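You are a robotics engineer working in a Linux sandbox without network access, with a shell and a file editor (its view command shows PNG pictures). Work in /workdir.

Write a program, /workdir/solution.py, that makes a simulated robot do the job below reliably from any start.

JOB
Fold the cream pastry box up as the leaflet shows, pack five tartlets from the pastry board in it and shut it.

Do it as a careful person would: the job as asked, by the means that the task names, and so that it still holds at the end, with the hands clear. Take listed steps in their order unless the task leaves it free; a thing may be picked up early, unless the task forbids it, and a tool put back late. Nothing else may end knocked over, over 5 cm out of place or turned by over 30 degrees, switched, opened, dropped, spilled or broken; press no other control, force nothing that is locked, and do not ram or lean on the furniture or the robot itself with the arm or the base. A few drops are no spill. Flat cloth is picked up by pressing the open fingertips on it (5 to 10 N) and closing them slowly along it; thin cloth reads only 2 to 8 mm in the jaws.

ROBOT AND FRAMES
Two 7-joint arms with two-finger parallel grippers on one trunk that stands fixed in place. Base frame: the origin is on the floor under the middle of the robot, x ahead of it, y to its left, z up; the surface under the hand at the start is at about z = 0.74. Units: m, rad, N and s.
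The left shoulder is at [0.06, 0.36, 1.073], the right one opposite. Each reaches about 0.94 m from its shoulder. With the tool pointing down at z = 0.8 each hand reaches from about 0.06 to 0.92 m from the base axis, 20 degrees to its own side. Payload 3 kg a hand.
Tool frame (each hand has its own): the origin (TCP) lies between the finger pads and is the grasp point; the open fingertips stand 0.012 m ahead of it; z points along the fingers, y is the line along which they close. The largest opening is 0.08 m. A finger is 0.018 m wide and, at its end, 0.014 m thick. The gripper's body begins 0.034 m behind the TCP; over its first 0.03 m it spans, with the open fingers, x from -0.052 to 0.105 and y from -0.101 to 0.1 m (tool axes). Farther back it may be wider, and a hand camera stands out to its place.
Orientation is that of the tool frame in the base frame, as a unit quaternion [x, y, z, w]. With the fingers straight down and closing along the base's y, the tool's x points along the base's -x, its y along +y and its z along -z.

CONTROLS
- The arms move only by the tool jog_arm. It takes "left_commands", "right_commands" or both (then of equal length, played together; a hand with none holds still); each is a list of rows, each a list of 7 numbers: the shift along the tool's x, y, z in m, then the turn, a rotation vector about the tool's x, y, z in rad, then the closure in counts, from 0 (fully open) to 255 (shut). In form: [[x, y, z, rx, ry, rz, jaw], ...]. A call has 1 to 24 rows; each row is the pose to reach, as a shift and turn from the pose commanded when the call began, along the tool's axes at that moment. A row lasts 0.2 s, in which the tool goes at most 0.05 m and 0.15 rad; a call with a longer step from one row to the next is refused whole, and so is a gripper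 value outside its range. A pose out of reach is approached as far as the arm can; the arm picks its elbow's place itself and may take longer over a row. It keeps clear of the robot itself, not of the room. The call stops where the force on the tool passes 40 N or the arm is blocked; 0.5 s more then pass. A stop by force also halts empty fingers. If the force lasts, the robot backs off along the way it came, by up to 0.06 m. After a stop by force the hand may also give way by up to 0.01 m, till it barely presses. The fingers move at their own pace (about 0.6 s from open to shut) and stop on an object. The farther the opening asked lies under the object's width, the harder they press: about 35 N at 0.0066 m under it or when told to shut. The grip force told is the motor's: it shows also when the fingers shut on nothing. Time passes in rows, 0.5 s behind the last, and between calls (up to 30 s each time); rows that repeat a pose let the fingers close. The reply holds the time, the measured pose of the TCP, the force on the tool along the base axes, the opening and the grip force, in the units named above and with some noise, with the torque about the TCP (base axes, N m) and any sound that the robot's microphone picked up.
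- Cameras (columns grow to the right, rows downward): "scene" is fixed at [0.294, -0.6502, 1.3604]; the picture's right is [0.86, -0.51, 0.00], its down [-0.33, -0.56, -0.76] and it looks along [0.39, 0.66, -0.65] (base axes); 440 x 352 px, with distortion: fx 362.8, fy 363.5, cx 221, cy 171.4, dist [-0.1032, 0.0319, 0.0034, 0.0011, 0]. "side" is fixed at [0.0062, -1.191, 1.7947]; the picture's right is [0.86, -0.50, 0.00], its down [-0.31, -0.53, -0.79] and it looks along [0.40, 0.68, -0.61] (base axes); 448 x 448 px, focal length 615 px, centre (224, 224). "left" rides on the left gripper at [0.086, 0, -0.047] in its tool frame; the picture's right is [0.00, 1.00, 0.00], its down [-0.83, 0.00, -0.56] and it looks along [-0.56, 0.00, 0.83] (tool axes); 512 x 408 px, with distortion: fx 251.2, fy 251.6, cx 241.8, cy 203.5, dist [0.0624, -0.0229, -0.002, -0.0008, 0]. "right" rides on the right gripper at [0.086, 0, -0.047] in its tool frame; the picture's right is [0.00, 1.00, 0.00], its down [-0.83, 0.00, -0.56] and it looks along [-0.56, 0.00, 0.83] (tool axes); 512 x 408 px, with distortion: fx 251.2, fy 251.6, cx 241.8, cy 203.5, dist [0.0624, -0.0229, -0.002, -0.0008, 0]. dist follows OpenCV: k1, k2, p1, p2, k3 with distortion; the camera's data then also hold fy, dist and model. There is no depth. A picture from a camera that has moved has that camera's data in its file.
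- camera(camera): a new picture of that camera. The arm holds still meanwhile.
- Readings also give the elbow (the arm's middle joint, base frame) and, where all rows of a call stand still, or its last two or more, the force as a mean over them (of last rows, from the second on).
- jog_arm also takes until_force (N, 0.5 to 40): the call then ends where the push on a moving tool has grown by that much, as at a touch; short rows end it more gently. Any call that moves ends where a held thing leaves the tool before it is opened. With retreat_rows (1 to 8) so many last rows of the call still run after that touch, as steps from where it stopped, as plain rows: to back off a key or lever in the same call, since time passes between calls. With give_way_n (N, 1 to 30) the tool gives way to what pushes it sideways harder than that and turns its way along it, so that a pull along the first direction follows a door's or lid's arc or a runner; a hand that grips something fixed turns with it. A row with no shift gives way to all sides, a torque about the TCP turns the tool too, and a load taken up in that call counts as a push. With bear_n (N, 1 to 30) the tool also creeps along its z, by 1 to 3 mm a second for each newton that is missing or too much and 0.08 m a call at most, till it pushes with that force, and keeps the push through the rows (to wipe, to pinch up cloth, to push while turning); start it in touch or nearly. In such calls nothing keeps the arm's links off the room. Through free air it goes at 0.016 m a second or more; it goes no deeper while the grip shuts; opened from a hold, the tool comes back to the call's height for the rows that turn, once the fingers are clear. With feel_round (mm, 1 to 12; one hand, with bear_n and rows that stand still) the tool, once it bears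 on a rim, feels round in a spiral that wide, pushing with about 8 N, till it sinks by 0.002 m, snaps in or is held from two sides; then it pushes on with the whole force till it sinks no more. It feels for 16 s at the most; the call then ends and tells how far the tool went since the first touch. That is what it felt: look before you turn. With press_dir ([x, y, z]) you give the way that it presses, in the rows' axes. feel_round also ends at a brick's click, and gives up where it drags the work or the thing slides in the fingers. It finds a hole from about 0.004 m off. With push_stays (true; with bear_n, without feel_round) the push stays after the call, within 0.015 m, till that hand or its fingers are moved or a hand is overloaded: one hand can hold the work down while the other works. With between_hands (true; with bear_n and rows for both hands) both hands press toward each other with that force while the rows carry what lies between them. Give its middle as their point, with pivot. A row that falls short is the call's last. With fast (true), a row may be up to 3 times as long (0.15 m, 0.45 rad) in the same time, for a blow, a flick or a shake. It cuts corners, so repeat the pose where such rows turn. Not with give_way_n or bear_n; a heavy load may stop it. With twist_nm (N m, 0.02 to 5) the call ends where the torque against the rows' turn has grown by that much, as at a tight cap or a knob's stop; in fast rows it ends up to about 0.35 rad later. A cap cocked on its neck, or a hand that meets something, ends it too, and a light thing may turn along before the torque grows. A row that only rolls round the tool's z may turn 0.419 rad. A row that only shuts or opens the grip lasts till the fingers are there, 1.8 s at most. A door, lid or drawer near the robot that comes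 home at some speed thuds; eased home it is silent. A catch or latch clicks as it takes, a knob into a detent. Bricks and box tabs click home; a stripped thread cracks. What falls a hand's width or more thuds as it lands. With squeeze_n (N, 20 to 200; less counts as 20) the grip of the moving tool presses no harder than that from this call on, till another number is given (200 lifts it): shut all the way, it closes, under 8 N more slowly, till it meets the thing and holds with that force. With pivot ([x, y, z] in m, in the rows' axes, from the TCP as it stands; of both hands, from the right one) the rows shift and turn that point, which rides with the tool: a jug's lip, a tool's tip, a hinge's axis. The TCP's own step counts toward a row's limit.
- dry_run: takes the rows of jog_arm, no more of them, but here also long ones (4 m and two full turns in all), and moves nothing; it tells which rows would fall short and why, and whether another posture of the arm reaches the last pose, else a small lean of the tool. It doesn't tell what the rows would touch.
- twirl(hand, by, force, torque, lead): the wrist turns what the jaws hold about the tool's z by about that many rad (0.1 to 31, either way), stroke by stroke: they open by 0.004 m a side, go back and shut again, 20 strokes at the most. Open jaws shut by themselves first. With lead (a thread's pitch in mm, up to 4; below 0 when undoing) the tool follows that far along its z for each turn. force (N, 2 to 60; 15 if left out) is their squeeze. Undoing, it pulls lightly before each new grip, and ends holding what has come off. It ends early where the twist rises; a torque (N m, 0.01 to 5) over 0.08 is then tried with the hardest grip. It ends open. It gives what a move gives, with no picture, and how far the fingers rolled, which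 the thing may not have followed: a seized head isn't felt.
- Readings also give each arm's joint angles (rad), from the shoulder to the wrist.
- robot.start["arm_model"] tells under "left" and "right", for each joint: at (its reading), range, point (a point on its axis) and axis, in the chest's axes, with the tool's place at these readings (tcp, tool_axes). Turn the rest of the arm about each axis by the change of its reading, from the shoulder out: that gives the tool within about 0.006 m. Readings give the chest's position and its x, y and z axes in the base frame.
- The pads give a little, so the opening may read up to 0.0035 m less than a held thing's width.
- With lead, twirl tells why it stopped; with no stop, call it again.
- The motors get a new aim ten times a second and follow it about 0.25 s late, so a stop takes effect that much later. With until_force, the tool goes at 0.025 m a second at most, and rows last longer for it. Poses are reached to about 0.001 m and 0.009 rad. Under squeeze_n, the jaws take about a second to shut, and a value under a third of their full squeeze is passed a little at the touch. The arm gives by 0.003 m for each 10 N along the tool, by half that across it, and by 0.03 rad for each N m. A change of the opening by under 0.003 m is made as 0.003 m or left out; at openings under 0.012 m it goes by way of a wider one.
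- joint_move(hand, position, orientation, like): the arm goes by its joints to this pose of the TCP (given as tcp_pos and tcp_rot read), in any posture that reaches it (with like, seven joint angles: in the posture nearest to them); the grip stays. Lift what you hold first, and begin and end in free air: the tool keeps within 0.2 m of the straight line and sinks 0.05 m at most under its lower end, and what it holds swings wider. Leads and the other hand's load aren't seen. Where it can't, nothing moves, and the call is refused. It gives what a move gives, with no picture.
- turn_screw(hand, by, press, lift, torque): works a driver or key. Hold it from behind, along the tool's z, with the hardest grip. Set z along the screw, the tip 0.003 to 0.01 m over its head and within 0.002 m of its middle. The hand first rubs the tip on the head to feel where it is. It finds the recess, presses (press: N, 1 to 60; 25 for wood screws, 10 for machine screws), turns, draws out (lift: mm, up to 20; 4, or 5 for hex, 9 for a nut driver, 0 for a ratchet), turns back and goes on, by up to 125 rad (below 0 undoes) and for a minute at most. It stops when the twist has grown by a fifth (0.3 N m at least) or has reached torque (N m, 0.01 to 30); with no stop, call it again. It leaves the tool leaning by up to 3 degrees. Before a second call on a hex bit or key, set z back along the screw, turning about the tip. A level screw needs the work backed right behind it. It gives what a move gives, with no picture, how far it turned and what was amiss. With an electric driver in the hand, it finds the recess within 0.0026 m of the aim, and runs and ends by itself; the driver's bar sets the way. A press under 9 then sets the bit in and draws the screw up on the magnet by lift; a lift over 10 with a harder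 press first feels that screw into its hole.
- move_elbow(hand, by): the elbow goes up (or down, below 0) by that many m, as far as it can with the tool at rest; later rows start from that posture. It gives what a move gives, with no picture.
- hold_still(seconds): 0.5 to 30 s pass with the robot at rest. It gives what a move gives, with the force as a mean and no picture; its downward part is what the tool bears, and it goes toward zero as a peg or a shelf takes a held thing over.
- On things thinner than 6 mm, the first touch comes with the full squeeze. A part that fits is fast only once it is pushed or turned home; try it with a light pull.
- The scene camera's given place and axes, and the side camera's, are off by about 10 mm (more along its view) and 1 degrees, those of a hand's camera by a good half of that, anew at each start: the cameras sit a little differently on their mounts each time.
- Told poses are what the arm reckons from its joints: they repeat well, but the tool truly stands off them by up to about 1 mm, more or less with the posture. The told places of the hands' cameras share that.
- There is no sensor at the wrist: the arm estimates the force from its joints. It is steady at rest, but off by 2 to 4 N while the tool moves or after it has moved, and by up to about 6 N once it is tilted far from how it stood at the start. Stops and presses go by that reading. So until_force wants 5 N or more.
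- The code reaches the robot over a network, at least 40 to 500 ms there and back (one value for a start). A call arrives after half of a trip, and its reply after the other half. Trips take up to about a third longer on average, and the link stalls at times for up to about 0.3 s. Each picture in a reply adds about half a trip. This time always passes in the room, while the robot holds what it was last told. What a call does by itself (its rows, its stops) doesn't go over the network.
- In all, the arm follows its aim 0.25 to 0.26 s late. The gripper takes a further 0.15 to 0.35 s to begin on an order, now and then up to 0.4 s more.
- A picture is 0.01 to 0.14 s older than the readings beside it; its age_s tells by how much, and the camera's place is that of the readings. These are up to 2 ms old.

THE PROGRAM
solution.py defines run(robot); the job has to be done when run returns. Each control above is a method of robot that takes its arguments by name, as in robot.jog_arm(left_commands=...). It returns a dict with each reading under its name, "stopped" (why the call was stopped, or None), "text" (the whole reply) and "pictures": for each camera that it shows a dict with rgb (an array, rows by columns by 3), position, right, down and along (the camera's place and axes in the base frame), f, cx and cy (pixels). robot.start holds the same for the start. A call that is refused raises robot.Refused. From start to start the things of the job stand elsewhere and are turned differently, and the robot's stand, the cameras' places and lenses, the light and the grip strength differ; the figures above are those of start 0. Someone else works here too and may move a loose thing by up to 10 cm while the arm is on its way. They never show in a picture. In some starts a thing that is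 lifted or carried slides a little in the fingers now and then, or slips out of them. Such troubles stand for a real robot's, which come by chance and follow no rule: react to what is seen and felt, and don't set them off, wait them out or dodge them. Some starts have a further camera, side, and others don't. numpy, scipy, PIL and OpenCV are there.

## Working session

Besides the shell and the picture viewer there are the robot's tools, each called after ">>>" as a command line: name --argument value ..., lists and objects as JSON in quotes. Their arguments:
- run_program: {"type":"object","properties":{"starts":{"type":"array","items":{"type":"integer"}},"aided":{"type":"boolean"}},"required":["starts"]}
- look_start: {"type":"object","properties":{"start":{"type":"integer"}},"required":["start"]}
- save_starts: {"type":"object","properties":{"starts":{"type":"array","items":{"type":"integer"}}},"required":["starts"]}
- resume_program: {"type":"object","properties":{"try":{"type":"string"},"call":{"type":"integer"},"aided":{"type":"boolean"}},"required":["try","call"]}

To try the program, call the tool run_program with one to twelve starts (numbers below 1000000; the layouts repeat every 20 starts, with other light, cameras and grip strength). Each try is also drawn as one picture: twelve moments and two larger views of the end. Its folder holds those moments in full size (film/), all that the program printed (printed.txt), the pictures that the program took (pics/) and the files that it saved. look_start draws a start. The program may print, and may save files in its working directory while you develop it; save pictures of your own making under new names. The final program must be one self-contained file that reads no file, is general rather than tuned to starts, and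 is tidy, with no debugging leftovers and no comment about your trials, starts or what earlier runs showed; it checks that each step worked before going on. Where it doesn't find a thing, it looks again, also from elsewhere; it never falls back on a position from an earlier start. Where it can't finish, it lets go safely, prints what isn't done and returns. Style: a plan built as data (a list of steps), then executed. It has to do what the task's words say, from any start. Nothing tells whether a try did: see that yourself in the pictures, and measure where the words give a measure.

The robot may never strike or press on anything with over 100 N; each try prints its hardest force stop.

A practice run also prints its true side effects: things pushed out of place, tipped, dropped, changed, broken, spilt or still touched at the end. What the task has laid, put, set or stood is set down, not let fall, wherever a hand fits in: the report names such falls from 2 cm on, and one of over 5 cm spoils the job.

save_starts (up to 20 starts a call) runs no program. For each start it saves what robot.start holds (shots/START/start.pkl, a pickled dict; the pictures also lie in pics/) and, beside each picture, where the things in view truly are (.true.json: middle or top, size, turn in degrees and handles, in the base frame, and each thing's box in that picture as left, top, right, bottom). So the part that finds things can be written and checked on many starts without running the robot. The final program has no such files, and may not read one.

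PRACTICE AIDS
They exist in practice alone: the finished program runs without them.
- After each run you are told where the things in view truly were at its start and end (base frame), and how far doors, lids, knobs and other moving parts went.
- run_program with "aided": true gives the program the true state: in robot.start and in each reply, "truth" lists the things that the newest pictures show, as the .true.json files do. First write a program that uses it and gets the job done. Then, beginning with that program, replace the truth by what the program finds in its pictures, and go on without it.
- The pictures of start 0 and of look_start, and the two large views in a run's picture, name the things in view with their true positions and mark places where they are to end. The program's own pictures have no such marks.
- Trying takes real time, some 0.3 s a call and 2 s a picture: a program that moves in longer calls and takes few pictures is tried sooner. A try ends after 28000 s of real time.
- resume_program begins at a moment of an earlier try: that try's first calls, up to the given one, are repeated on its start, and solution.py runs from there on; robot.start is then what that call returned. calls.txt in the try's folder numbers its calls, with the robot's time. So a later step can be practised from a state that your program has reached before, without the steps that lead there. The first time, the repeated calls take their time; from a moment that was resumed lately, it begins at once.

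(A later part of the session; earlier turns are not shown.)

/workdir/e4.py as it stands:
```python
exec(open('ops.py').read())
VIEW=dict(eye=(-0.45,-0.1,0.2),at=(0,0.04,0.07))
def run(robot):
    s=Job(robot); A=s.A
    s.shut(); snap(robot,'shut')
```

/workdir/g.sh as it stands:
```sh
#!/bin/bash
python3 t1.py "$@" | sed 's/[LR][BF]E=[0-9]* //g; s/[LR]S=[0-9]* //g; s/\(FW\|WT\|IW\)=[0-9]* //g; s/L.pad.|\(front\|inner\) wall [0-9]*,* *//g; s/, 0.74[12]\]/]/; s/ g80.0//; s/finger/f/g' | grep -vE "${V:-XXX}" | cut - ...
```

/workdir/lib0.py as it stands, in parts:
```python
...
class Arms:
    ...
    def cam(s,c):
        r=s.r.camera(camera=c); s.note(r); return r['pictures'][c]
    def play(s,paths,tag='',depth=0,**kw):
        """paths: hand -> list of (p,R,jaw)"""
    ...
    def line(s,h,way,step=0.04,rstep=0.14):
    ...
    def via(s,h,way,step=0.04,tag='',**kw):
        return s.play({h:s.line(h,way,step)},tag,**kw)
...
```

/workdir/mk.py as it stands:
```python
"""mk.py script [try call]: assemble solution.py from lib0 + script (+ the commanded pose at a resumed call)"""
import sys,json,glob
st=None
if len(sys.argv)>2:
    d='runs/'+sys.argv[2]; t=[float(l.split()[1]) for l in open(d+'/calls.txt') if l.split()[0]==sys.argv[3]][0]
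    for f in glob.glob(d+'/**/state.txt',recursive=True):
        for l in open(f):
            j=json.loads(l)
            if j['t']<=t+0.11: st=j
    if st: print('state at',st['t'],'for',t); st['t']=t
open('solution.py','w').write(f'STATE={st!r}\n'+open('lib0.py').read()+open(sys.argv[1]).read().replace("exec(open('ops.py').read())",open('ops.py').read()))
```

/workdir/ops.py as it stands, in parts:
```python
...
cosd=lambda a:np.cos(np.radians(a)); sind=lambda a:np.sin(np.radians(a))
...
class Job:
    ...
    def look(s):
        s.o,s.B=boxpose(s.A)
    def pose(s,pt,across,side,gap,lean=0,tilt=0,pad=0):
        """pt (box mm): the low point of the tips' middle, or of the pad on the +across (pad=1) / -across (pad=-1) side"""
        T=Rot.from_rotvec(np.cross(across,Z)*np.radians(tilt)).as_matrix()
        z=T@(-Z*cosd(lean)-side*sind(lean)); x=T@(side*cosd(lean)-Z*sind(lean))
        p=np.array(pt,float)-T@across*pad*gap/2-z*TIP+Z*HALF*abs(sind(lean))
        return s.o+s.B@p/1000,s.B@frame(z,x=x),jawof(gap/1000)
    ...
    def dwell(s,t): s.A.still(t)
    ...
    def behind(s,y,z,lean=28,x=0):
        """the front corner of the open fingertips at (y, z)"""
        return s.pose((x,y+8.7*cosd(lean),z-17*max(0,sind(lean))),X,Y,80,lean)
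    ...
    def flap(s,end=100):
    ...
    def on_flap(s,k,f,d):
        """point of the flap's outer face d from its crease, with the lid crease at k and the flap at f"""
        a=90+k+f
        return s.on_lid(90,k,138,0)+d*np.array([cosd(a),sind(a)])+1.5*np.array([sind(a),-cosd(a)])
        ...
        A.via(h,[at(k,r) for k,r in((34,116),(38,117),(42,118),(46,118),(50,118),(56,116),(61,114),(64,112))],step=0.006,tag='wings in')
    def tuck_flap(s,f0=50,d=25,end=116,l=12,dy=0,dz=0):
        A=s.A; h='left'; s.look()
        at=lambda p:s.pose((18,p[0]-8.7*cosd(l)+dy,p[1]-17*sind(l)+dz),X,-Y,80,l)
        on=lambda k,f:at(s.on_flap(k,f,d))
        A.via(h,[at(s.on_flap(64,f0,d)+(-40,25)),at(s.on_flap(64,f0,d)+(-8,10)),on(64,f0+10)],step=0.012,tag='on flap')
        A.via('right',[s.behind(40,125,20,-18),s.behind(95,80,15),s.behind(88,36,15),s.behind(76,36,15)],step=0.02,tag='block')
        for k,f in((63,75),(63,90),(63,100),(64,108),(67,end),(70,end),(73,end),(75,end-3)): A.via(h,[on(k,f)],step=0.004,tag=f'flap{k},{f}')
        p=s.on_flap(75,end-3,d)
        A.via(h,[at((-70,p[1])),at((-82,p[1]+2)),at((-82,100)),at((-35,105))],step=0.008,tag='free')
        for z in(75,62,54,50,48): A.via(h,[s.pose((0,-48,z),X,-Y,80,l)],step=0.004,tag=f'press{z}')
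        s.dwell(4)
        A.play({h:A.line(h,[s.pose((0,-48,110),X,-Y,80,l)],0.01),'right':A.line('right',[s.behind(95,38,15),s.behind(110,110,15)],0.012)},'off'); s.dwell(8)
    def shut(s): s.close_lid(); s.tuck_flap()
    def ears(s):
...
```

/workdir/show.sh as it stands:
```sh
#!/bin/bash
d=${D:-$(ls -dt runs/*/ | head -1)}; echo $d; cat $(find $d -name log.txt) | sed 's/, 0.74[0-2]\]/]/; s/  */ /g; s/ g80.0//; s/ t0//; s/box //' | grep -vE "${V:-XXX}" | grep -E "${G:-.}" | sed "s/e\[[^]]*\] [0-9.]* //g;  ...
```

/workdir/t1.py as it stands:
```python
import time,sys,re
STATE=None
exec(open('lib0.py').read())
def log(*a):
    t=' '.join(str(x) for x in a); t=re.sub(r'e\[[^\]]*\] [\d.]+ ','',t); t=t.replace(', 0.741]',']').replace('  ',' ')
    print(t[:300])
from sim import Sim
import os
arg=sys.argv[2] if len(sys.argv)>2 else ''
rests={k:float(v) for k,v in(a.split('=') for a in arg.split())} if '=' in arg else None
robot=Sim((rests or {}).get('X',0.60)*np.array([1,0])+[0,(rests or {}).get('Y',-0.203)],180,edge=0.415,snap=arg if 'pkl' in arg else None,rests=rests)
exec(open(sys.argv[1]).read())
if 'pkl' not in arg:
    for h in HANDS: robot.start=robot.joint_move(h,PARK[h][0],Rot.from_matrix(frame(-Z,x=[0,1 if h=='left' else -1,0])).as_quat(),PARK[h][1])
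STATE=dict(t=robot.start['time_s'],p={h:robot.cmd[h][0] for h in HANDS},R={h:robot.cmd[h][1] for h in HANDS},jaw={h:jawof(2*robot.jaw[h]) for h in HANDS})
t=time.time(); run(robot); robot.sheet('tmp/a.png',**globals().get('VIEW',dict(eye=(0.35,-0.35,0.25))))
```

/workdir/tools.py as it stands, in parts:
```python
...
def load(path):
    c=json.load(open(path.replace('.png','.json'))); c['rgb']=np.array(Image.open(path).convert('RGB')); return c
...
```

View /workdir/tmp/a.png

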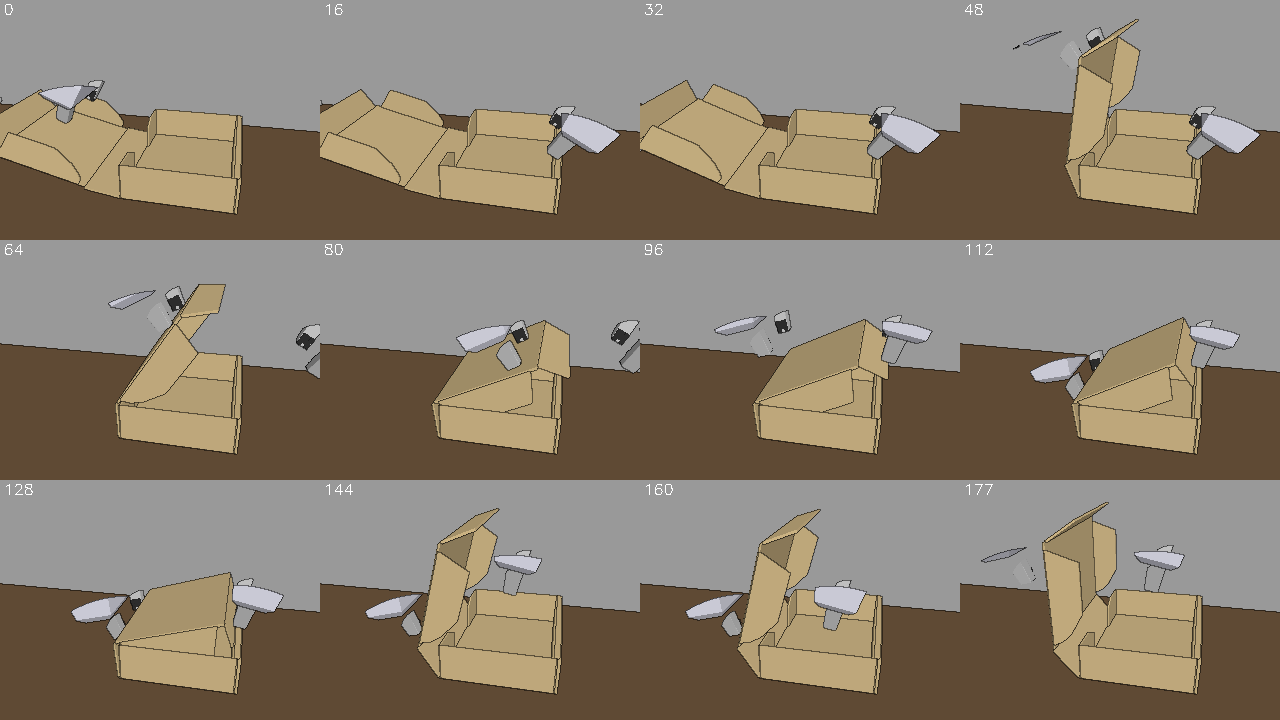

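```bash
cd /workdir && cat runs/045_start0/printed.txt | tail -50; python3 -c "
import json
t=json.load(open('shots/0/pics/000_side.true.json'))
for x in t['things']: print(x)
print({k:v for k,v in t.items() if k!='things'})"
```

```text
{'name': 'cream pastry box', 'centre': [0.665, -0.058, 0.741], 'size': [0.193, 0.148, 0.003], 'yaw': 169.0, 'tilt': 0, 'foot_top_z': [0.74, 0.743], 'box': [177, 209, 262, 256]}
{'name': 'tartlet', 'centre': [0.637, 0.191, 0.761], 'size': [0.05, 0.05, 0.018], 'yaw': -83.0, 'tilt': 0, 'foot_top_z': [0.752, 0.77], 'box': [160, 177, 177, 191]}
{'name': 'cream pastry box inside', 'top': [0.665, -0.059, 0.743], 'size': [0.166, 0.111], 'yaw': 169.0}
{'name': 'tartlet', 'centre': [0.717, 0.164, 0.761], 'size': [0.05, 0.05, 0.018], 'yaw': -58.0, 'tilt': 0, 'foot_top_z': [0.752, 0.77], 'box': [188, 174, 205, 187]}
{'name': 'tartlet', 'centre': [0.557, 0.217, 0.761], 'size': [0.05, 0.05, 0.018], 'yaw': -108.0, 'tilt': 0, 'foot_top_z': [0.752, 0.77], 'box': [131, 180, 148, 194]}
{'name': 'tartlet', 'centre': [0.702, 0.253, 0.761], 'size': [0.05, 0.05, 0.018], 'yaw': -8.0, 'tilt': 0, 'foot_top_z': [0.752, 0.77], 'box': [170, 162, 186, 174]}
{'name': 'tartlet', 'centre': [0.622, 0.28, 0.761], 'size': [0.05, 0.05, 0.018], 'yaw': -33.0, 'tilt': 0, 'foot_top_z': [0.752, 0.77], 'box': [143, 164, 159, 178]}
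{'name': 'cream pastry box back wall', 'centre': [0.646, -0.154, 0.741], 'moves': 'turns', 'axis': [-0.98, 0.19, 0.0], 'pivot': [0.651, -0.131, 0.741], 'now': -0.0, 'shut_open': [90.0, 0.0], 'box': [193, 240, 269, 268]}
{'name': 'cream pastry box right back ear', 'centre': [0.528, -0.131, 0.741], 'handles': [[0.528, -0.152, 0.741]], 'moves': 'turns', 'axis': [-0.98, 0.19, 0.0], 'pivot': [0.532, -0.104, 0.741], 'now': 0.0, 'shut_open': [90.0, 0.0], 'box': [175, 255, 198, 272]}
{'name': 'cream pastry box right lid wing', 'centre': [0.52, -0.228, 0.741], 'handles': [[0.504, -0.236, 0.741]], 'moves': 'turns', 'axis': [0.19, 0.98, 0.0], 'pivot': [0.538, -0.228, 0.741], 'now': 0.0, 'shut_open': [90.0, 0.0], 'box': [191, 269, 217, 303]}
{'name': 'cream pastry box lid', 'centre': [0.629, -0.246, 0.741], 'moves': 'turns', 'axis': [-0.98, 0.19, 0.0], 'pivot': [0.642, -0.178, 0.741], 'now': 0.0, 'shut_open': [90.0, 0.0], 'box': [200, 252, 289, 305]}
{'name': 'cream pastry box right side', 'centre': [0.546, -0.035, 0.741], 'moves': 'turns', 'axis': [0.19, 0.98, 0.0], 'pivot': [0.57, -0.04, 0.741], 'now': 0.0, 'shut_open': [90.0, 0.0], 'box': [160, 224, 192, 259]}
{'name': 'cream pastry box lid flap', 'centre': [0.612, -0.333, 0.741], 'handles': [[0.61, -0.345, 0.741]], 'moves': 'turns', 'axis': [-0.98, 0.19, 0.0], 'pivot': [0.616, -0.313, 0.741], 'now': 0.0, 'shut_open': [90.0, 0.0], 'box': [220, 287, 289, 315]}
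{'name': 'cream pastry box left back ear', 'centre': [0.765, -0.176, 0.741], 'handles': [[0.751, -0.195, 0.741]], 'moves': 'turns', 'axis': [-0.98, 0.19, 0.0], 'pivot': [0.771, -0.15, 0.741], 'now': 0.0, 'shut_open': [90.0, 0.0], 'box': [263, 236, 282, 252]}
{'name': 'cream pastry box left lid wing', 'centre': [0.736, -0.269, 0.741], 'handles': [[0.748, -0.283, 0.741]], 'moves': 'turns', 'axis': [-0.19, -0.98, 0.0], 'pivot': [0.719, -0.263, 0.741], 'now': 0.0, 'shut_open': [90.0, 0.0], 'box': [268, 253, 300, 284]}
{'name': 'cream pastry box left side', 'centre': [0.783, -0.081, 0.741], 'moves': 'turns', 'axis': [-0.19, -0.98, 0.0], 'pivot': [0.76, -0.076, 0.741], 'now': 0.0, 'shut_open': [90.0, 0.0], 'box': [242, 206, 278, 240]}
{'time_s': 0.0}
```

```bash
cd /workdir && python3 - <<'E'
import re
t=open('ops.py').read()
a=t.index("    def tuck_flap("); b=t.index("    def shut(s)")
t=t[:a]+'''    def tuck_flap(s,f0=50,d=22,end=116,l=12,dy=0,dz=0,deep=82):
        A=s.A; h='left'; s.look()
        at=lambda p:s.pose((18,p[0]-8.7*cosd(l)+dy,p[1]-17*sind(l)+dz),X,-Y,80,l)
        on=lambda k,f:at(s.on_flap(k,f,d))
        A.via(h,[at(s.on_flap(64,f0,d)+(-40,25)),at(s.on_flap(64,f0,d)+(-8,10)),on(64,f0+10)],step=0.012,tag='on flap')
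        A.via('right',[s.behind(40,125,20,-18),s.behind(95,80,15),s.behind(88,36,15),s.behind(76,36,15)],step=0.02,tag='block')
        for k,f in((63,75),(63,90),(63,100),(64,108),(67,end),(70,end),(73,end),(76,end-2),(79,end-6),(deep,end-12)): A.via(h,[on(k,f)],step=0.004,tag=f'flap{k},{f}')
        p=s.on_flap(deep,end-12,d)
        for w in((-66,p[1]+1),(-72,p[1]+3),(-78,p[1]+8),(-78,90),(-35,95)): A.via(h,[at(w)],step=0.008,tag='free')
        for z in(75,62,54,50,48): A.via(h,[s.pose((0,-48,z),X,-Y,80,l)],step=0.004,tag=f'press{z}')
        s.dwell(4)
        A.play({h:A.line(h,[s.pose((0,-48,110),X,-Y,80,l)],0.01),'right':A.line('right',[s.behind(95,38,15),s.behind(110,110,15)],0.012)},'off'); s.dwell(8)
'''+t[b:]
open('ops.py','w').write(t)
E
LOAD=0.1 ./g.sh e4.py tmp/wings.pkl | tail -28
```

```text
[225.0] lid over r: F[ 0. -0.5 2.2] | box [0.589, -0.096] -179.6 t0 BW=85 LLW=93 lid=36 LF=49 RLW=93 {L.pada|wall top 10, L.padb|wall top 10, R.pada|lid 1, R.padb|lid 1}
[227.1] leave l: F[ 0. -0. -0.] | box [0.589, -0.096] -179.6 t0 BW=85 LLW=93 lid=36 LF=49 RLW=93 {L.pada|wall top 2, L.padb|wall top 2, R.pada|lid 1, R.padb|lid 1}
[230.8] wings in r: F[-0.  1.  2.9] | box [0.589, -0.095] -179.6 t0 BW=83 LLW=93 lid=71 LF=49 RLW=93 {R.pada|lid 1, R.padb|lid 1, R.fa|lid 1, R.fb|lid 1}
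[233.3] on flap l: F[-0.  0.6 0.2] | box [0.589, -0.095] -179.6 t0 BW=83 LLW=93 lid=71 LF=51 RLW=93 {R.fa|lid 1, R.fb|lid 1, L.pada|lid flap 0, L.padb|lid flap 0}
[236.2] block r: F[ 0.1 -2.4 0.3] | box [0.589, -0.094] -179.6 t0 BW=87 LLW=93 lid=66 LF=60 RLW=93 {L.pada|lid flap 1, L.padb|lid flap 1, R.pada|back wall 1, R.padb|back wall 1}
[237.1] flap63,75 l: F[-0.1 2.7 2.2] | box [0.589, -0.094] -179.6 t0 BW=85 LLW=93 lid=67 LF=68 RLW=93 {R.pada|back wall 2, R.padb|back wall 2, L.pada|lid flap 2, L.padb|lid flap 2}
[238.0] flap63,90 l: F[-0.1 4.3 2.7] | box [0.589, -0.094] -179.5 t0 BW=84 LLW=93 lid=68 LF=77 RLW=93 {R.pada|back wall 3, R.padb|back wall 3, L.pada|lid flap 3, L.padb|lid flap 2}
[238.7] flap63,100 l: F[-0.2 5.4 3.1] | box [0.589, -0.094] -179.5 t0 BW=83 LLW=93 lid=69 LF=83 RLW=93 {R.pada|back wall 4, R.padb|back wall 3, L.pada|lid flap 3, L.padb|lid flap 3}
[239.4] flap64,108 l: F[-0.2 6.3 3.4] | box [0.589, -0.094] -179.5 t0 BW=83 LLW=93 lid=70 LF=89 RLW=93 {R.pada|back wall 4, R.padb|back wall 3, L.pada|lid flap 4, L.padb|lid flap 3}
[240.3] flap67,116 l: F[-0.2 6.9 3.4] | box [0.589, -0.094] -179.5 t0 BW=83 LLW=92 lid=71 LF=96 RLW=92 {R.pada|back wall 4, R.padb|back wall 3, L.pada|lid flap 4, L.padb|lid flap 4}
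[241.2] flap70,116 l: F[-0.2 7.  3.1] | box [0.589, -0.094] -179.5 t0 BW=84 LLW=92 lid=74 LF=97 RLW=92 {R.pada|back wall 4, R.padb|back wall 3, L.pada|lid flap 4, L.padb|lid flap 3}
[242.1] flap73,116 l: F[-0.2 7.1 2.7] | box [0.589, -0.094] -179.5 t0 BW=85 LLW=92 lid=76 LF=98 RLW=92 {R.pada|back wall 3, R.padb|back wall 2, L.pada|lid flap 4, L.padb|lid flap 3}
[243.0] flap76,114 l: F[-0.2 7.  2.3] | box [0.589, -0.094] -179.5 t0 BW=85 LLW=92 lid=78 LF=96 RLW=92 {R.pada|back wall 3, R.padb|back wall 2, L.pada|lid flap 4, L.padb|lid flap 3}
[243.9] flap79,110 l: F[-0.2 6.7 1.9] | box [0.589, -0.095] -179.5 t0 BW=86 LLW=92 lid=81 LF=94 RLW=92 {R.pada|back wall 3, R.padb|back wall 2, L.pada|lid flap 4, L.padb|lid flap 3}
[244.8] flap82,104 l: F[-0.2 2.6 17.2] | box [0.589, -0.095] -179.5 t0 BW=86 LLW=92 lid=81 LF=93 RLW=92 {L.fa|wall top 6, L.fb|wall top 6, R.pada|back wall 3, R.padb|back wall 2, L.pada|lid flap 4, L.padb|lid flap 3, L.
[245.5] free l: F[-0.1 -3.7 14. ] | box [0.589, -0.095] -179.5 t0 BW=86 LLW=92 lid=81 LF=91 RLW=92 {L.fa|wall top 6, L.fb|wall top 6, L.padb|wall top 0, R.pada|back wall 3, R.padb|back wall 2, L.pada|lid flap 4, L.padb|
[246.2] free l: F[-0.1 -2.  7.5] | box [0.589, -0.094, 0.751] -179.5 t7 BW=86 LLW=92 lid=81 LF=91 RLW=92 {L.fa|wall top 5, L.fb|wall top 5, L.pada|lid flap 1, L.padb|lid flap 1}
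[246.9] free l: F[ 0. -0. -0.] | box [0.589, -0.093] -179.6 t0 BW=86 LLW=92 lid=81 LF=91 RLW=92 {}
[248.4] free l: F[ 0. 0. -0.] | box [0.589, -0.093] -179.6 t0 BW=86 LLW=92 lid=81 LF=91 RLW=92 {}
[250.1] free l: F[-0. 0. -0.] | box [0.589, -0.093] -179.6 t0 BW=86 LLW=92 lid=81 LF=91 RLW=92 {}
[252.0] press75 l: F[-2.5 -0.1 3.4] g79.7 | box [0.596, -0.092] -180.0 t0 BW=86 LLW=92 lid=83 LF=91 RLW=92 {L.pada|lid 5, L.padb|lid 2}
[253.3] press62 l: F[-0.7 2.3 3.3] g79.9 | box [0.596, -0.093] 180.0 t0 BW=87 LLW=91 lid=88 LF=90 RLW=91 {L.pada|lid 3, L.padb|lid 2}
[254.4] press54 l: F[-0.3 2.5 2.8] g79.9 | box [0.596, -0.093] 180.0 t0 BW=87 LLW=92 lid=91 LF=88 RLW=92 {L.pada|lid 2, L.padb|lid 2, R.padb|back wall 0}
[255.3] press50 l: F[-0.3 2.4 2.6] | box [0.596, -0.093] 180.0 t0 BW=87 LLW=92 lid=93 LF=86 RLW=92 {R.padb|back wall 0, L.pada|lid 2, L.padb|lid 2}
[256.0] press48 l: F[-0.2 2.3 2.6] | box [0.596, -0.093] 180.0 t0 BW=87 LLW=92 lid=94 LF=86 RLW=92 {R.padb|back wall 0, L.pada|lid 2, L.padb|lid 2}
[256.6] still L [-0.2, 2.1, 2.0] R [0.1, -0.4, 0.0] box [0.596, -0.093] 180.0 t0 BW=87 LLW=92 lid=94 LF=86 RLW=92 WT=86
[258.9] off l: F[-0. -0. -0.] r: F[-0. 0. -0.] g80.0 | box [0.596, -0.093] 180.0 t0 BW=87 LLW=92 lid=93 LF=86 RLW=92 {}
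[259.5] still L [-0.0, -0.0, 0.0] R [0.0, 0.0, 0.0] box [0.596, -0.093] 180.0 t0 BW=87 LLW=92 lid=93 LF=86 RLW=92 WT=85
```

```bash
cd /workdir && python3 - <<'E'
t=open('ops.py').read()
t=t.replace("d=22,end=116,l=12,dy=0,dz=0,deep=82","d=20,end=116,l=8,dy=0,dz=0,deep=79.5")
t=t.replace("(76,end-2),(79,end-6),(deep,end-12))","(76,end-2),(deep,end-8))").replace("p=s.on_flap(deep,end-12,d)","p=s.on_flap(deep,end-8,d)")
t=t.replace("for w in((-66,p[1]+1),(-72,p[1]+3),(-78,p[1]+8),(-78,90),(-35,95)): A.via(h,[at(w)],step=0.008,tag='free')","for w in((-60,p[1]+1),(-66,p[1]+2),(-78,p[1]+8),(-78,105),(-35,105)): A.via(h,[at(w)],step=0.008,tag='free')")
t=t.replace("for z in(75,62,54,50,48)","for z in(90,75,62,54,51,49)")
open('ops.py','w').write(t)
E
LOAD=0.1 ./g.sh e4.py tmp/wings.pkl | tail -23
cat > e6.py <<'E'
exec(open('ops.py').read())
def run(robot):
    s=Job(robot); A=s.A
    s.flap(); s.shut(); A.cam('side'); A.cam('scene')
E
python3 mk.py e6.py 045_start0 160
```

```text
[237.1] flap63,75 l: F[-0.1 2.8 2.3] | box [0.589, -0.094] -179.6 t0 BW=85 LLW=93 lid=67 LF=67 RLW=93 {R.pada|back wall 2, R.padb|back wall 2, L.pada|lid flap 2, L.padb|lid flap 2}
[238.0] flap63,90 l: F[-0.1 4.4 2.8] | box [0.589, -0.094] -179.5 t0 BW=84 LLW=93 lid=68 LF=75 RLW=93 {R.pada|back wall 3, R.padb|back wall 3, L.pada|lid flap 3, L.padb|lid flap 3}
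[238.7] flap63,100 l: F[-0.1 5.5 3.2] | box [0.589, -0.094] -179.5 t0 BW=83 LLW=93 lid=69 LF=81 RLW=93 {R.pada|back wall 4, R.padb|back wall 4, L.pada|lid flap 3, L.padb|lid flap 3}
[239.4] flap64,108 l: F[-0.2 6.5 3.6] | box [0.589, -0.094] -179.5 t0 BW=83 LLW=93 lid=70 LF=87 RLW=93 {R.pada|back wall 4, R.padb|back wall 3, L.pada|lid flap 4, L.padb|lid flap 4}
[240.3] flap67,116 l: F[-0.2 7.4 3.7] | box [0.589, -0.094] -179.5 t0 BW=83 LLW=92 lid=72 LF=93 RLW=92 {R.pada|back wall 4, R.padb|back wall 3, L.pada|lid flap 5, L.padb|lid flap 4}
[241.2] flap70,116 l: F[-0.2 7.5 3.3] | box [0.589, -0.094] -179.5 t0 BW=84 LLW=92 lid=74 LF=94 RLW=92 {R.pada|back wall 4, R.padb|back wall 3, L.pada|lid flap 4, L.padb|lid flap 4}
[242.1] flap73,116 l: F[-0.2 7.6 2.9] | box [0.589, -0.094] -179.5 t0 BW=85 LLW=92 lid=76 LF=95 RLW=92 {R.pada|back wall 3, R.padb|back wall 2, L.pada|lid flap 5, L.padb|lid flap 4}
[243.0] flap76,114 l: F[-0.2 7.6 2.5] | box [0.589, -0.095] -179.5 t0 BW=85 LLW=92 lid=79 LF=94 RLW=92 {R.pada|back wall 3, R.padb|back wall 2, L.pada|lid flap 5, L.padb|lid flap 4}
[244.1] flap79.5,108 l: F[-0.2 6.3 2.1] | box [0.589, -0.095] -179.5 t0 BW=86 LLW=92 lid=81 LF=91 RLW=92 {R.pada|back wall 3, R.padb|back wall 2, L.pada|lid flap 4, L.padb|lid flap 3}
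[244.8] free l: F[-0.2 7.  1.9] | box [0.589, -0.095] -179.5 t0 BW=86 LLW=92 lid=81 LF=91 RLW=92 {R.pada|back wall 3, R.padb|back wall 2, L.pada|lid flap 4, L.padb|lid flap 3}
[245.5] free l: F[ 0. -0. -0.] | box [0.589, -0.093] -179.6 t0 BW=86 LLW=92 lid=81 LF=91 RLW=92 {R.pada|back wall 1, R.padb|back wall 1, L.pada|lid flap 1, L.padb|lid flap 1}
[246.4] free l: F[ 0. -0. -0.] | box [0.589, -0.093] -179.6 t0 BW=86 LLW=92 lid=81 LF=91 RLW=92 {R.pada|back wall 0, R.padb|back wall 0}
[248.1] free l: F[ 0. 0. -0.] | box [0.589, -0.093] -179.6 t0 BW=86 LLW=92 lid=80 LF=91 RLW=92 {R.pada|back wall 0, R.padb|back wall 0}
[249.8] free l: F[-0. 0. -0.] | box [0.589, -0.093] -179.6 t0 BW=85 LLW=92 lid=80 LF=91 RLW=92 {R.pada|back wall 0, R.padb|back wall 0}
[251.5] press90 l: F[-0. -0. 0.] | box [0.589, -0.093] -179.6 t0 BW=85 LLW=92 lid=80 LF=91 RLW=92 {R.pada|back wall 0, R.padb|back wall 0}
[252.8] press75 l: F[-0.  3.1 4.5] | box [0.589, -0.093] -179.6 t0 BW=86 LLW=91 lid=83 LF=91 RLW=91 {R.pada|back wall 0, R.padb|back wall 0, L.pada|lid 3, L.padb|lid 3}
[254.1] press62 l: F[-0.  2.8 3.4] | box [0.589, -0.094] -179.6 t0 BW=87 LLW=91 lid=88 LF=89 RLW=91 {R.pada|back wall 0, L.pada|lid 2, L.padb|lid 2, R.padb|back wall 0}
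[255.2] press54 l: F[-0.  2.7 2.8] | box [0.589, -0.094] -179.6 t0 BW=87 LLW=92 lid=91 LF=88 RLW=92 {R.pada|back wall 0, R.padb|back wall 0, L.pada|lid 2, L.padb|lid 2}
[255.9] press51 l: F[-0.  2.6 2.7] | box [0.589, -0.094] -179.6 t0 BW=87 LLW=92 lid=92 LF=87 RLW=92 {R.pada|back wall 0, R.padb|back wall 0, L.pada|lid 2, L.padb|lid 2}
[256.6] press49 l: F[-0.  2.5 2.7] | box [0.589, -0.094] -179.6 t0 BW=87 LLW=92 lid=93 LF=86 RLW=92 {R.pada|back wall 0, R.padb|back wall 0, L.pada|lid 2, L.padb|lid 2}
[257.2] still L [-0.0, 2.1, 2.1] R [-0.0, -0.6, 0.0] box [0.589, -0.094] -179.6 t0 BW=87 LLW=92 lid=93 LF=86 RLW=92 WT=87
[259.5] off l: F[ 0. -0. -0.] r: F[-0. 0. -0.] g80.0 | box [0.589, -0.094] -179.6 t0 BW=87 LLW=92 lid=93 LF=86 RLW=92 {}
[260.1] still L [0.0, -0.0, 0.0] R [0.0, 0.0, 0.0] box [0.589, -0.094] -179.6 t0 BW=87 LLW=92 lid=93 LF=86 RLW=92 WT=85
state at 395.1 for 395.1
```

>>> resume_program --try "045_start0" --call 160 --aided true

```text
start 0: the program ran to its end; ended at 405 s after 4 calls; force stops 2, the hardest at 40 N; side effects: tart box lid is still touched; tart box flap is still touched; picture: runs/046_start0/film.png
truly, at the start (base frame, m): cream pastry box middle [0.665, -0.058, 0.741], turned 169.0 degrees; tartlet middle [0.637, 0.191, 0.761], turned -83.0 degrees; cream pastry box inside top [0.665, -0.059, 0.743], turned 169.0 degrees; tartlet middle [0.717, 0.164, 0.761], turned -58.0 degrees; tartlet middle [0.557, 0.217, 0.761], turned -108.0 degrees; tartlet middle [0.702, 0.253, 0.761], turned -8.0 degrees; tartlet middle [0.622, 0.28, 0.761], turned -33.0 degrees; cream pastry box back wall middle [0.646, -0.154, 0.741], turned to -0.0 degrees (shut 90.0, open 0.0); cream pastry box right back ear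 middle [0.528, -0.131, 0.741], turned to 0.0 degrees (shut 90.0, open 0.0); cream pastry box right lid wing middle [0.52, -0.228, 0.741], turned to 0.0 degrees (shut 90.0, open 0.0); cream pastry box lid middle [0.629, -0.246, 0.741], turned to 0.0 degrees (shut 90.0, open 0.0); cream pastry box right side middle [0.546, -0.035, 0.741], turned to 0.0 degrees (shut 90.0, open 0.0); cream pastry box lid flap middle [0.612, -0.333, 0.741], turned to 0.0 degrees (shut 90.0, open 0.0); cream pastry box left back ear middle [0.765, -0.176, 0.741], turned to 0.0 degrees (shut 90.0, open 0.0); cream pastry box left lid wing middle [0.736, -0.269, 0.741], turned to 0.0 degrees (shut 90.0, open 0.0); cream pastry box left side middle [0.783, -0.081, 0.741], turned to 0.0 degrees (shut 90.0, open 0.0)
truly, at the end (base frame, m): cream pastry box middle [0.595, -0.077, 0.753], turned -164.0 degrees; tartlet middle [0.637, 0.191, 0.761], turned -83.0 degrees; cream pastry box inside top [0.596, -0.079, 0.754], turned -164.0 degrees; tartlet middle [0.717, 0.164, 0.761], turned -58.0 degrees; tartlet middle [0.702, 0.253, 0.761], turned -8.0 degrees; tartlet middle [0.622, 0.28, 0.761], turned -33.0 degrees; cream pastry box lid middle [0.647, -0.261, 0.744], turned to 3.3 degrees (shut 90.0, open 0.0); cream pastry box lid flap middle [0.668, -0.337, 0.764], turned to 56.6 degrees (shut 90.0, open 0.0); cream pastry box back wall middle [0.622, -0.171, 0.742], turned to 6.8 degrees (shut 90.0, open 0.0); cream pastry box right lid wing middle [0.542, -0.293, 0.75], turned to 17.4 degrees (shut 90.0, open 0.0); cream pastry box left lid wing middle [0.736, -0.238, 0.762], turned to 89.1 degrees (shut 90.0, open 0.0); cream pastry box right back ear middle [0.548, -0.166, 0.767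], turned to 90.6 degrees (shut 90.0, open 0.0); cream pastry box left back ear middle [0.682, -0.129, 0.767], turned to 90.5 degrees (shut 90.0, open 0.0); cream pastry box right side middle [0.503, -0.107, 0.777], turned to 89.8 degrees (shut 90.0, open 0.0); cream pastry box left side middle [0.69, -0.054, 0.777], turned to 89.0 degrees (shut 90.0, open 0.0); cream pastry box inner wall middle [0.578, -0.016, 0.787], turned to 93.5 degrees (shut 90.0, open 0.0)
truly, parts that move: cream pastry box back wall turns from 90 (shut) to 0 (open) degrees: -0 at the start, -0.5 to 42.8 on the way, 6.8 at the end; cream pastry box right back ear turns from 90 (shut) to 0 (open) degrees: 0 at the start, -1.3 to 153.9 on the way, 90.6 at the end; cream pastry box right lid wing turns from 90 (shut) to 0 (open) degrees: 0 at the start, 0 to 44.9 on the way, 17.4 at the end; cream pastry box lid turns from 90 (shut) to 0 (open) degrees: 0 at the start, -0.2 to 39.2 on the way, 3.3 at the end; cream pastry box right side turns from 90 (shut) to 0 (open) degrees: 0 at the start, 0 to 90.3 on the way, 89.8 at the end; cream pastry box lid flap turns from 90 (shut) to 0 (open) degrees: 0 at the start, 0 to 56.6 on the way, 56.6 at the end; cream pastry box left back ear turns from 90 (shut) to 0 (open) degrees: 0 at the start, -1.2 to 156.7 on the way, 90.5 at the end; cream pastry box left lid wing turns from 90 (shut) to 0 (open) degrees: 0 at the start, 0 to 151.8 on the way, 89.1 at the end
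```

```bash
cd /workdir && W=300 ./show.sh; cat runs/046_start0/printed.txt | tail; tail -12 runs/046_start0/calls.txt; grep -n "" runs/045_start0/log.txt | sed -n '70,112p' | cut -c1-260; sed -n '120,162p' runs/045_start0/calls.txt | tr '\n' ';'
```

```text
runs/046_start0/
[397.4] to flap l: F[-1.2 1.6 0.3] r: F[-0.7 0.8 1.5] g11.9 | [0.601, -0.083] -167.0 BW=6 LBE=91 LLW=89 LS=89 lid=6 RBE=91 RLW=17 RS=90
[399.8] under r: F[0.1 0.4 0.8] g11.9 | [0.601, -0.083] -167.0 BW=6 LBE=91 LLW=89 LS=89 lid=6 RBE=91 RLW=17 RS=90
[402.8] catch l: F[-4.1 3.7 15.2] | [0.601, -0.083, 0.757] -166.0 t10 BW=6 LBE=91 LLW=89 LS=89 lid=5 LF=31 RBE=91 RLW=17 RS=90
[405.3] flap up r: F[0.8 1.9 0.4] g11.9 | [0.595, -0.077, 0.753] -164.0 t8 BW=7 LBE=90 LLW=89 LS=89 lid=3 LF=57 RBE=91 RLW=17 RS=90 stopped in row 10 (left hand): the force on the tool passed its limit at 40 N (the readings are from after the stop)
153 373.9 s jog_arm
154 375.7 s jog_arm
155 378.7 s jog_arm
156 382.2 s jog_arm
157 384.6 s jog_arm
158 391.2 s hold_still
159 393.1 s jog_arm
160 394.9 s jog_arm
161 397.4 s jog_arm
162 399.8 s jog_arm
163 402.8 s jog_arm
164 405.3 s jog_arm
70:[290.7] squeeze(-56, 10, 29) l: e[-0.5  0.  -0.6] 0.2 F[ 0.1 -0.1  0.5] g29.3  | box [0.526, -0.133, 0.742] -178.0 t0 FW=90 IW=100 LBE=91 LFE=90 LS=90 RFE=90 RS=89 WT=79
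71:[292.1] up l: e[-0.5 -0.2  0.4] 0.2 F[-0.6  0.9 -0.1] g29.3  | box [0.525, -0.133, 0.742] -178.0 t0 FW=90 IW=100 LBE=91 LFE=90 LS=90 RFE=90 RS=89 WT=79
72:[296.2] let go r: e[-0.4  0.8  1.3] 0.5 F[-0.1  0.1  0. ] g80.0  | box [0.526, -0.133, 0.742] -178.0 t0 FW=90 IW=100 LFE=90 RBE=91 RFE=90 RS=89 WT=79
73:[299.8]  l: e[0.2 0.1 0. ] 0.1 F[-0.2  1.2 -0.2] g80.0  | box [0.526, -0.133, 0.742] -178.0 t0 FW=90 IW=100 LFE=90 LS=90 RFE=90 RS=89 WT=79
74:[302.2] press l: e[ 0.  -1.3  9.3] 0.3 F[-4.6  4.9 18.7] g80.0  | box [0.526, -0.133, 0.741] -178.0 t0 FW=91 IW=93 LFE=90 LS=90 RFE=91 RS=89 WT=86 heard: click, click
75:[304.4] off l: e[-0.3  0.1 -0.1] 0.1 F[ 1.4 -0.3  1. ] g80.0  | box [0.526, -0.133, 0.742] -178.0 t0 FW=89 IW=92 LFE=90 LS=90 RFE=90 RS=89 WT=87
76:[306.4]  l: e[-0.7 -0.1 -0.5] 0.1 F[-0.5  1.   0.3] g36.0  | box [0.526, -0.133, 0.742] -178.0 t0 FW=89 IW=92 RBE=91 RFE=90 RS=89 WT=87
77:[309.6] take l: e[-0.5  0.1 -1. ] 0.2 F[-0.9 -1.7  1.1] g2.9  | box [0.526, -0.133, 0.742] -178.0 t0 FW=89 IW=92 RBE=91 RFE=90 RS=90 WT=87
78:[310.4] up l: e[-0.6  0.5  0.1] 0.2 F[-1.2  1.2 -1.1] g2.9  | box [0.526, -0.132, 0.746] -177.0 t0 FW=89 IW=92 RBE=91 RFE=90 RS=90 WT=87
79:[312.6] carry l: e[ 0.   0.1 -0.4] 0.3 F[-0.1  1.9  1.9] g2.9  | box [0.591, -0.099, 0.742] -180.0 t0 FW=89 IW=92 LFE=90 RBE=91 RFE=90 RS=90 WT=87
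80:[314.3] tip l: e[-0.9  0.   0.3] 0.4 F[-0.8  1.5 -0.1] g2.9 r: e[-0.4 -0.3  1.6] 0.4 F[-0.3  1.6  0.1] g80.0  | box [0.59, -0.098, 0.753] -180.0 t9 FW=89 IW=92 LFE=90 RBE=91 RFE=90 RS=90 WT=87
81:[316.5] under r: e[-0.2  0.3  1.3] 0.5 F[-0.3  2.2 -0.5] g80.0  | box [0.59, -0.098, 0.753] -180.0 t9 FW=89 IW=92 RBE=91 RFE=90 RS=90 WT=87
82:[319.4] catch l: e[0.1 0.5 3.1] 0.3 F[-3.5  0.1  7.4] g2.9  | box [0.591, -0.099, 0.742] -180.0 t0 FW=89 IW=92 lid=5 RBE=91 RFE=90 RS=90 WT=87
83:[323.6] lid up r: e[-1.3  0.3  0.9] 0.5 F[ 0.   0.1 -1.1] g80.0  | box [0.592, -0.099, 0.742] -180.0 t0 FW=89 IW=92 lid=13 LF=2 RBE=91 RFE=90 RS=90 WT=87
84:[326.0] lid up r: e[-1.6  0.7  0.8] 0.5 F[ 0.  -0.1  0.7] g80.0  | box [0.592, -0.1, 0.742] -180.0 t0 FW=89 IW=92 lid=12 LF=2 RBE=91 RFE=90 RS=90 WT=87
85:[328.1] lid over r: e[-1.5  0.1  0.5] 0.4 F[-0.5  1.1  0.1] g80.0  | box [0.592, -0.1, 0.742] -180.0 t0 FW=89 IW=92 lid=39 LF=2 RBE=91 RFE=90 RS=90 WT=87
86:[330.7] still  L [-1.83, 2.32, 7.73] R [-0.59, 1.61, 0.09] box [0.592, -0.1, 0.742] -180.0 t0 FW=89 IW=92 lid=39 LF=2 RBE=91 RFE=90 RS=90 WT=87
87:[335.3] round r: e[-1.1  1.   0.5] 0.2 F[-0.8  0.8  1.1] g80.0  | box [0.591, -0.1, 0.742] 180.0 t0 BW=43 FW=89 IW=92 lid=17 LF=2 RBE=91 RFE=90 RS=90 WT=87
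88:[338.7] lid back r: e[0.  0.1 0.6] 0.2 F[-0.6 -2.  -0.5] g80.0  | box [0.591, -0.101, 0.742] 180.0 t0 FW=89 IW=92 lid=1 RBE=91 RFE=90 RS=90 WT=87
89:[342.3] still  L [-1.53, -0.97, 7.49] R [-0.74, -1.74, -0.7] box [0.591, -0.101, 0.742] 180.0 t0 FW=89 IW=92 lid=1 RBE=91 RFE=90 RS=90 WT=87
90:[344.0] off r: e[-0.6 -0.2  0.1] 0.3 F[-0.9 -0.5  0.5] g80.0  | box [0.591, -0.101, 0.742] 180.0 t0 FW=89 IW=92 lid=6 RBE=91 RFE=90 RS=90 WT=87
91:[347.6] let go l: e[-0.4 -0.3 -0.1] 0.3 F[1.1 0.  0.2] g23.8  | box [0.591, -0.1, 0.741] -180.0 t0 BW=4 FW=89 IW=92 lid=6 RFE=90 WT=87
92:[350.2] to wing l: e[-0.  -0.4 -0.3] 0.1 F[-0.8  0.1  2. ] g79.5 r: e[-0.7  0.2  1.6] 0.5 F[-0.4  0.7  0.6] g80.0  | box [0.591, -0.1, 0.741] -180.0 t0 BW=4 LBE=91 LS=90 lid=6 RBE=91 RS=90
93:[352.1] under r: e[0.1 0.7 1.8] 0.5 F[ 1.  -0.9  1.4] g80.0  | box [0.591, -0.1, 0.741] 180.0 t0 BW=5 LBE=91 LS=90 lid=6 RBE=91 RS=90
94:[354.9] catch l: e[-0.  -0.8  8.3] 0.3 F[-2.5  2.2 17.4] g79.8  | box [0.591, -0.102, 0.758] 179.0 t10 BW=5 LBE=91 LLW=20 LS=90 lid=6 RBE=91 RS=90
95:[358.3] wing up r: e[0.8 1.2 3. ] 0.7 F[4.2 1.2 1.8] g80.0  | box [0.592, -0.102, 0.759] 179.0 t10 BW=5 LBE=91 LLW=84 LS=90 lid=5 RBE=91 RS=90
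96:[360.8] wing over r: e[0.5 0.7 3.7] 0.7 F[-0.3  1.1  5.8] g80.0  | box [0.592, -0.102, 0.759] 179.0 t10 BW=5 LBE=91 LLW=151 LS=90 lid=5 RBE=91 RS=90
97:[367.4] still  L [-1.43, 1.33, 16.79] R [-0.36, 0.98, 5.67] box [0.592, -0.102, 0.759] 179.0 t10 BW=5 LBE=91 LLW=152 LS=90 lid=5 RBE=91 RS=90
98:[369.2] off r: e[-0.5  0.8  1.6] 0.3 F[0.1 2.9 1.5] g80.0  | box [0.592, -0.102, 0.759] 179.0 t10 BW=5 LBE=91 LLW=89 LS=90 lid=5 RBE=91 RS=90
99:[371.1] lift l: e[-1.1  0.2 -0.1] 0.2 F[-2.1  0.9 -0.3] g79.5  | box [0.591, -0.1, 0.741] 179.0 t0 BW=5 LBE=91 LLW=89 LS=90 lid=6 RBE=91 RS=90
100:[374.2] to wing l: e[-0.1  0.3 -1.1] 0.3 F[-2.5  1.2  1.5] g79.5 r: e[-0.7  0.5  0.1] 0.4 F[0.2 0.2 0.1] g80.0  | box [0.591, -0.1, 0.741] 179.0 t0 BW=5 LBE=91 LLW=89 LS=90 lid=6 RBE=91 RS=90
101:[376.0] under r: e[-0.5  0.2  0.4] 0.4 F[-1.9  1.1  1.7] g80.0  | box [0.592, -0.099, 0.741] 180.0 t0 BW=5 LBE=91 LLW=89 LS=90 lid=6 RBE=91 RS=90
102:[378.9] catch l: e[ 1.5 -1.   9.2] 0.1 F[-1.7  1.6 13.6] g79.5  | box [0.592, -0.101, 0.754] 180.0 t8 BW=5 LBE=91 LLW=89 LS=90 lid=5 RBE=91 RLW=14 RS=90
103:[382.3] wing up r: e[-1.1 -0.   1.6] 0.2 F[-4.3  1.9  2.7] g80.0  | box [0.593, -0.102, 0.758] 180.0 t10 BW=5 LBE=91 LLW=89 LS=90 lid=5 RBE=91 RLW=83 RS=90
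104:[384.8] wing over r: e[0.5 0.3 3.2] 0.4 F[ 0.1 -1.9  5.7] g80.0  | box [0.593, -0.102, 0.758] 180.0 t10 BW=5 LBE=91 LLW=89 LS=90 lid=5 RBE=91 RLW=154 RS=90
105:[391.4] still  L [1.67, -0.7, 12.55] R [0.45, -1.5, 5.3] box [0.593, -0.102, 0.758] 180.0 t10 BW=5 LBE=91 LLW=89 LS=90 lid=5 RBE=91 RLW=155 RS=90
106:[393.2] off r: e[-0.9 -0.3  1.1] 0.6 F[1.4 0.5 0.2] g80.0  | box [0.593, -0.102, 0.758] 180.0 t10 BW=5 LBE=91 LLW=89 LS=90 lid=5 RBE=91 RLW=91 RS=90
107:[395.1] lift l: e[-0.5  0.4 -0.6] 0.3 F[-1.1  1.3 -2.3] g79.5  | box [0.592, -0.1, 0.741] 180.0 t0 BW=5 LBE=91 LLW=89 LS=90 lid=6 RBE=91 RLW=91 RS=90
108:[397.3] to flap l: e[-0.8  0.1 -0.7] 0.1 F[-1.5  2.6 -1. ] g79.5 r: e[0.5 0.3 1.6] 0.2 F[-0.8  1.   1.6] g11.9  | box [0.592, -0.1, 0.741] 180.0 t0 BW=5 LBE=91 LLW=89 LS=90 lid=6 RBE=91 RLW=91 RS=90
109:[399.7] under r: e[ 0.1 -0.4  1.4] 0.2 F[0.6 0.6 0.6] g11.9  | box [0.592, -0.1, 0.741] 180.0 t0 BW=5 LBE=91 LLW=89 LS=90 lid=6 RBE=91 RLW=91 RS=90
110:[402.7] catch l: e[ 0.4 -1.1  8.3] 0.2 F[-4.1  4.1 15.4] g79.5  | box [0.592, -0.101, 0.759] 180.0 t10 BW=5 LBE=91 LLW=89 LS=90 lid=6 LF=35 RBE=91 RLW=91 RS=90
111:[406.4] flap up r: e[-0.3 -0.1  2.5] 0.4 F[ 0.3 -1.5  1.6] g11.9  | box [0.592, -0.101, 0.76] 180.0 t11 BW=5 LBE=91 LLW=89 LS=90 lid=5 LF=117 RBE=91 RLW=91 RS=90
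112:[409.0] flap over r: e[ 0.5 -0.8  4.1] 0.5 F[-1.6 -3.6  5.2] g12.2  | box [0.592, -0.101, 0.76] 180.0 t11 BW=5 LBE=91 LLW=89 LS=90 lid=5 LF=172 RBE=91 RLW=91 RS=90
120 287.1 s jog_arm;121 288.6 s jog_arm;122 289.7 s jog_arm;123 290.7 s jog_arm;124 292.1 s jog_arm;125 296.2 s jog_arm;126 299.8 s jog_arm;127 302.2 s jog_arm;128 304.4 s jog_arm;129 306.4 s jog_arm;130 309.6 s jog_arm;131 310.4 s jog_arm;132 312.6 s jog_arm;133 314.3 s jog_arm;134 316.5 s jog_arm;135 319.4 s jog_arm;136 323.6 s jog_arm;137 326.0 s jog_arm;138 328.1 s jog_arm;139 330.7 s hold_still;140 335.3 s jog_arm;141 338.7 s jog_arm;142 342.3 s hold_still;143 344.0 s jog_arm;144 347.6 s jog_arm;145 350.2 s jog_arm;146 352.1 s jog_arm;147 354.9 s jog_arm;148 358.3 s jog_arm;149 360.8 s jog_arm;150 367.4 s hold_still;151 369.2 s jog_arm;152 371.1 s jog_arm;153 374.2 s jog_arm;154 376.0 s jog_arm;155 378.9 s jog_arm;156 382.3 s jog_arm;157 384.8 s jog_arm;158 391.4 s hold_still;159 393.2 s jog_arm;160 395.1 s jog_arm;161 397.3 s jog_arm;162 399.7 s jog_arm;
```

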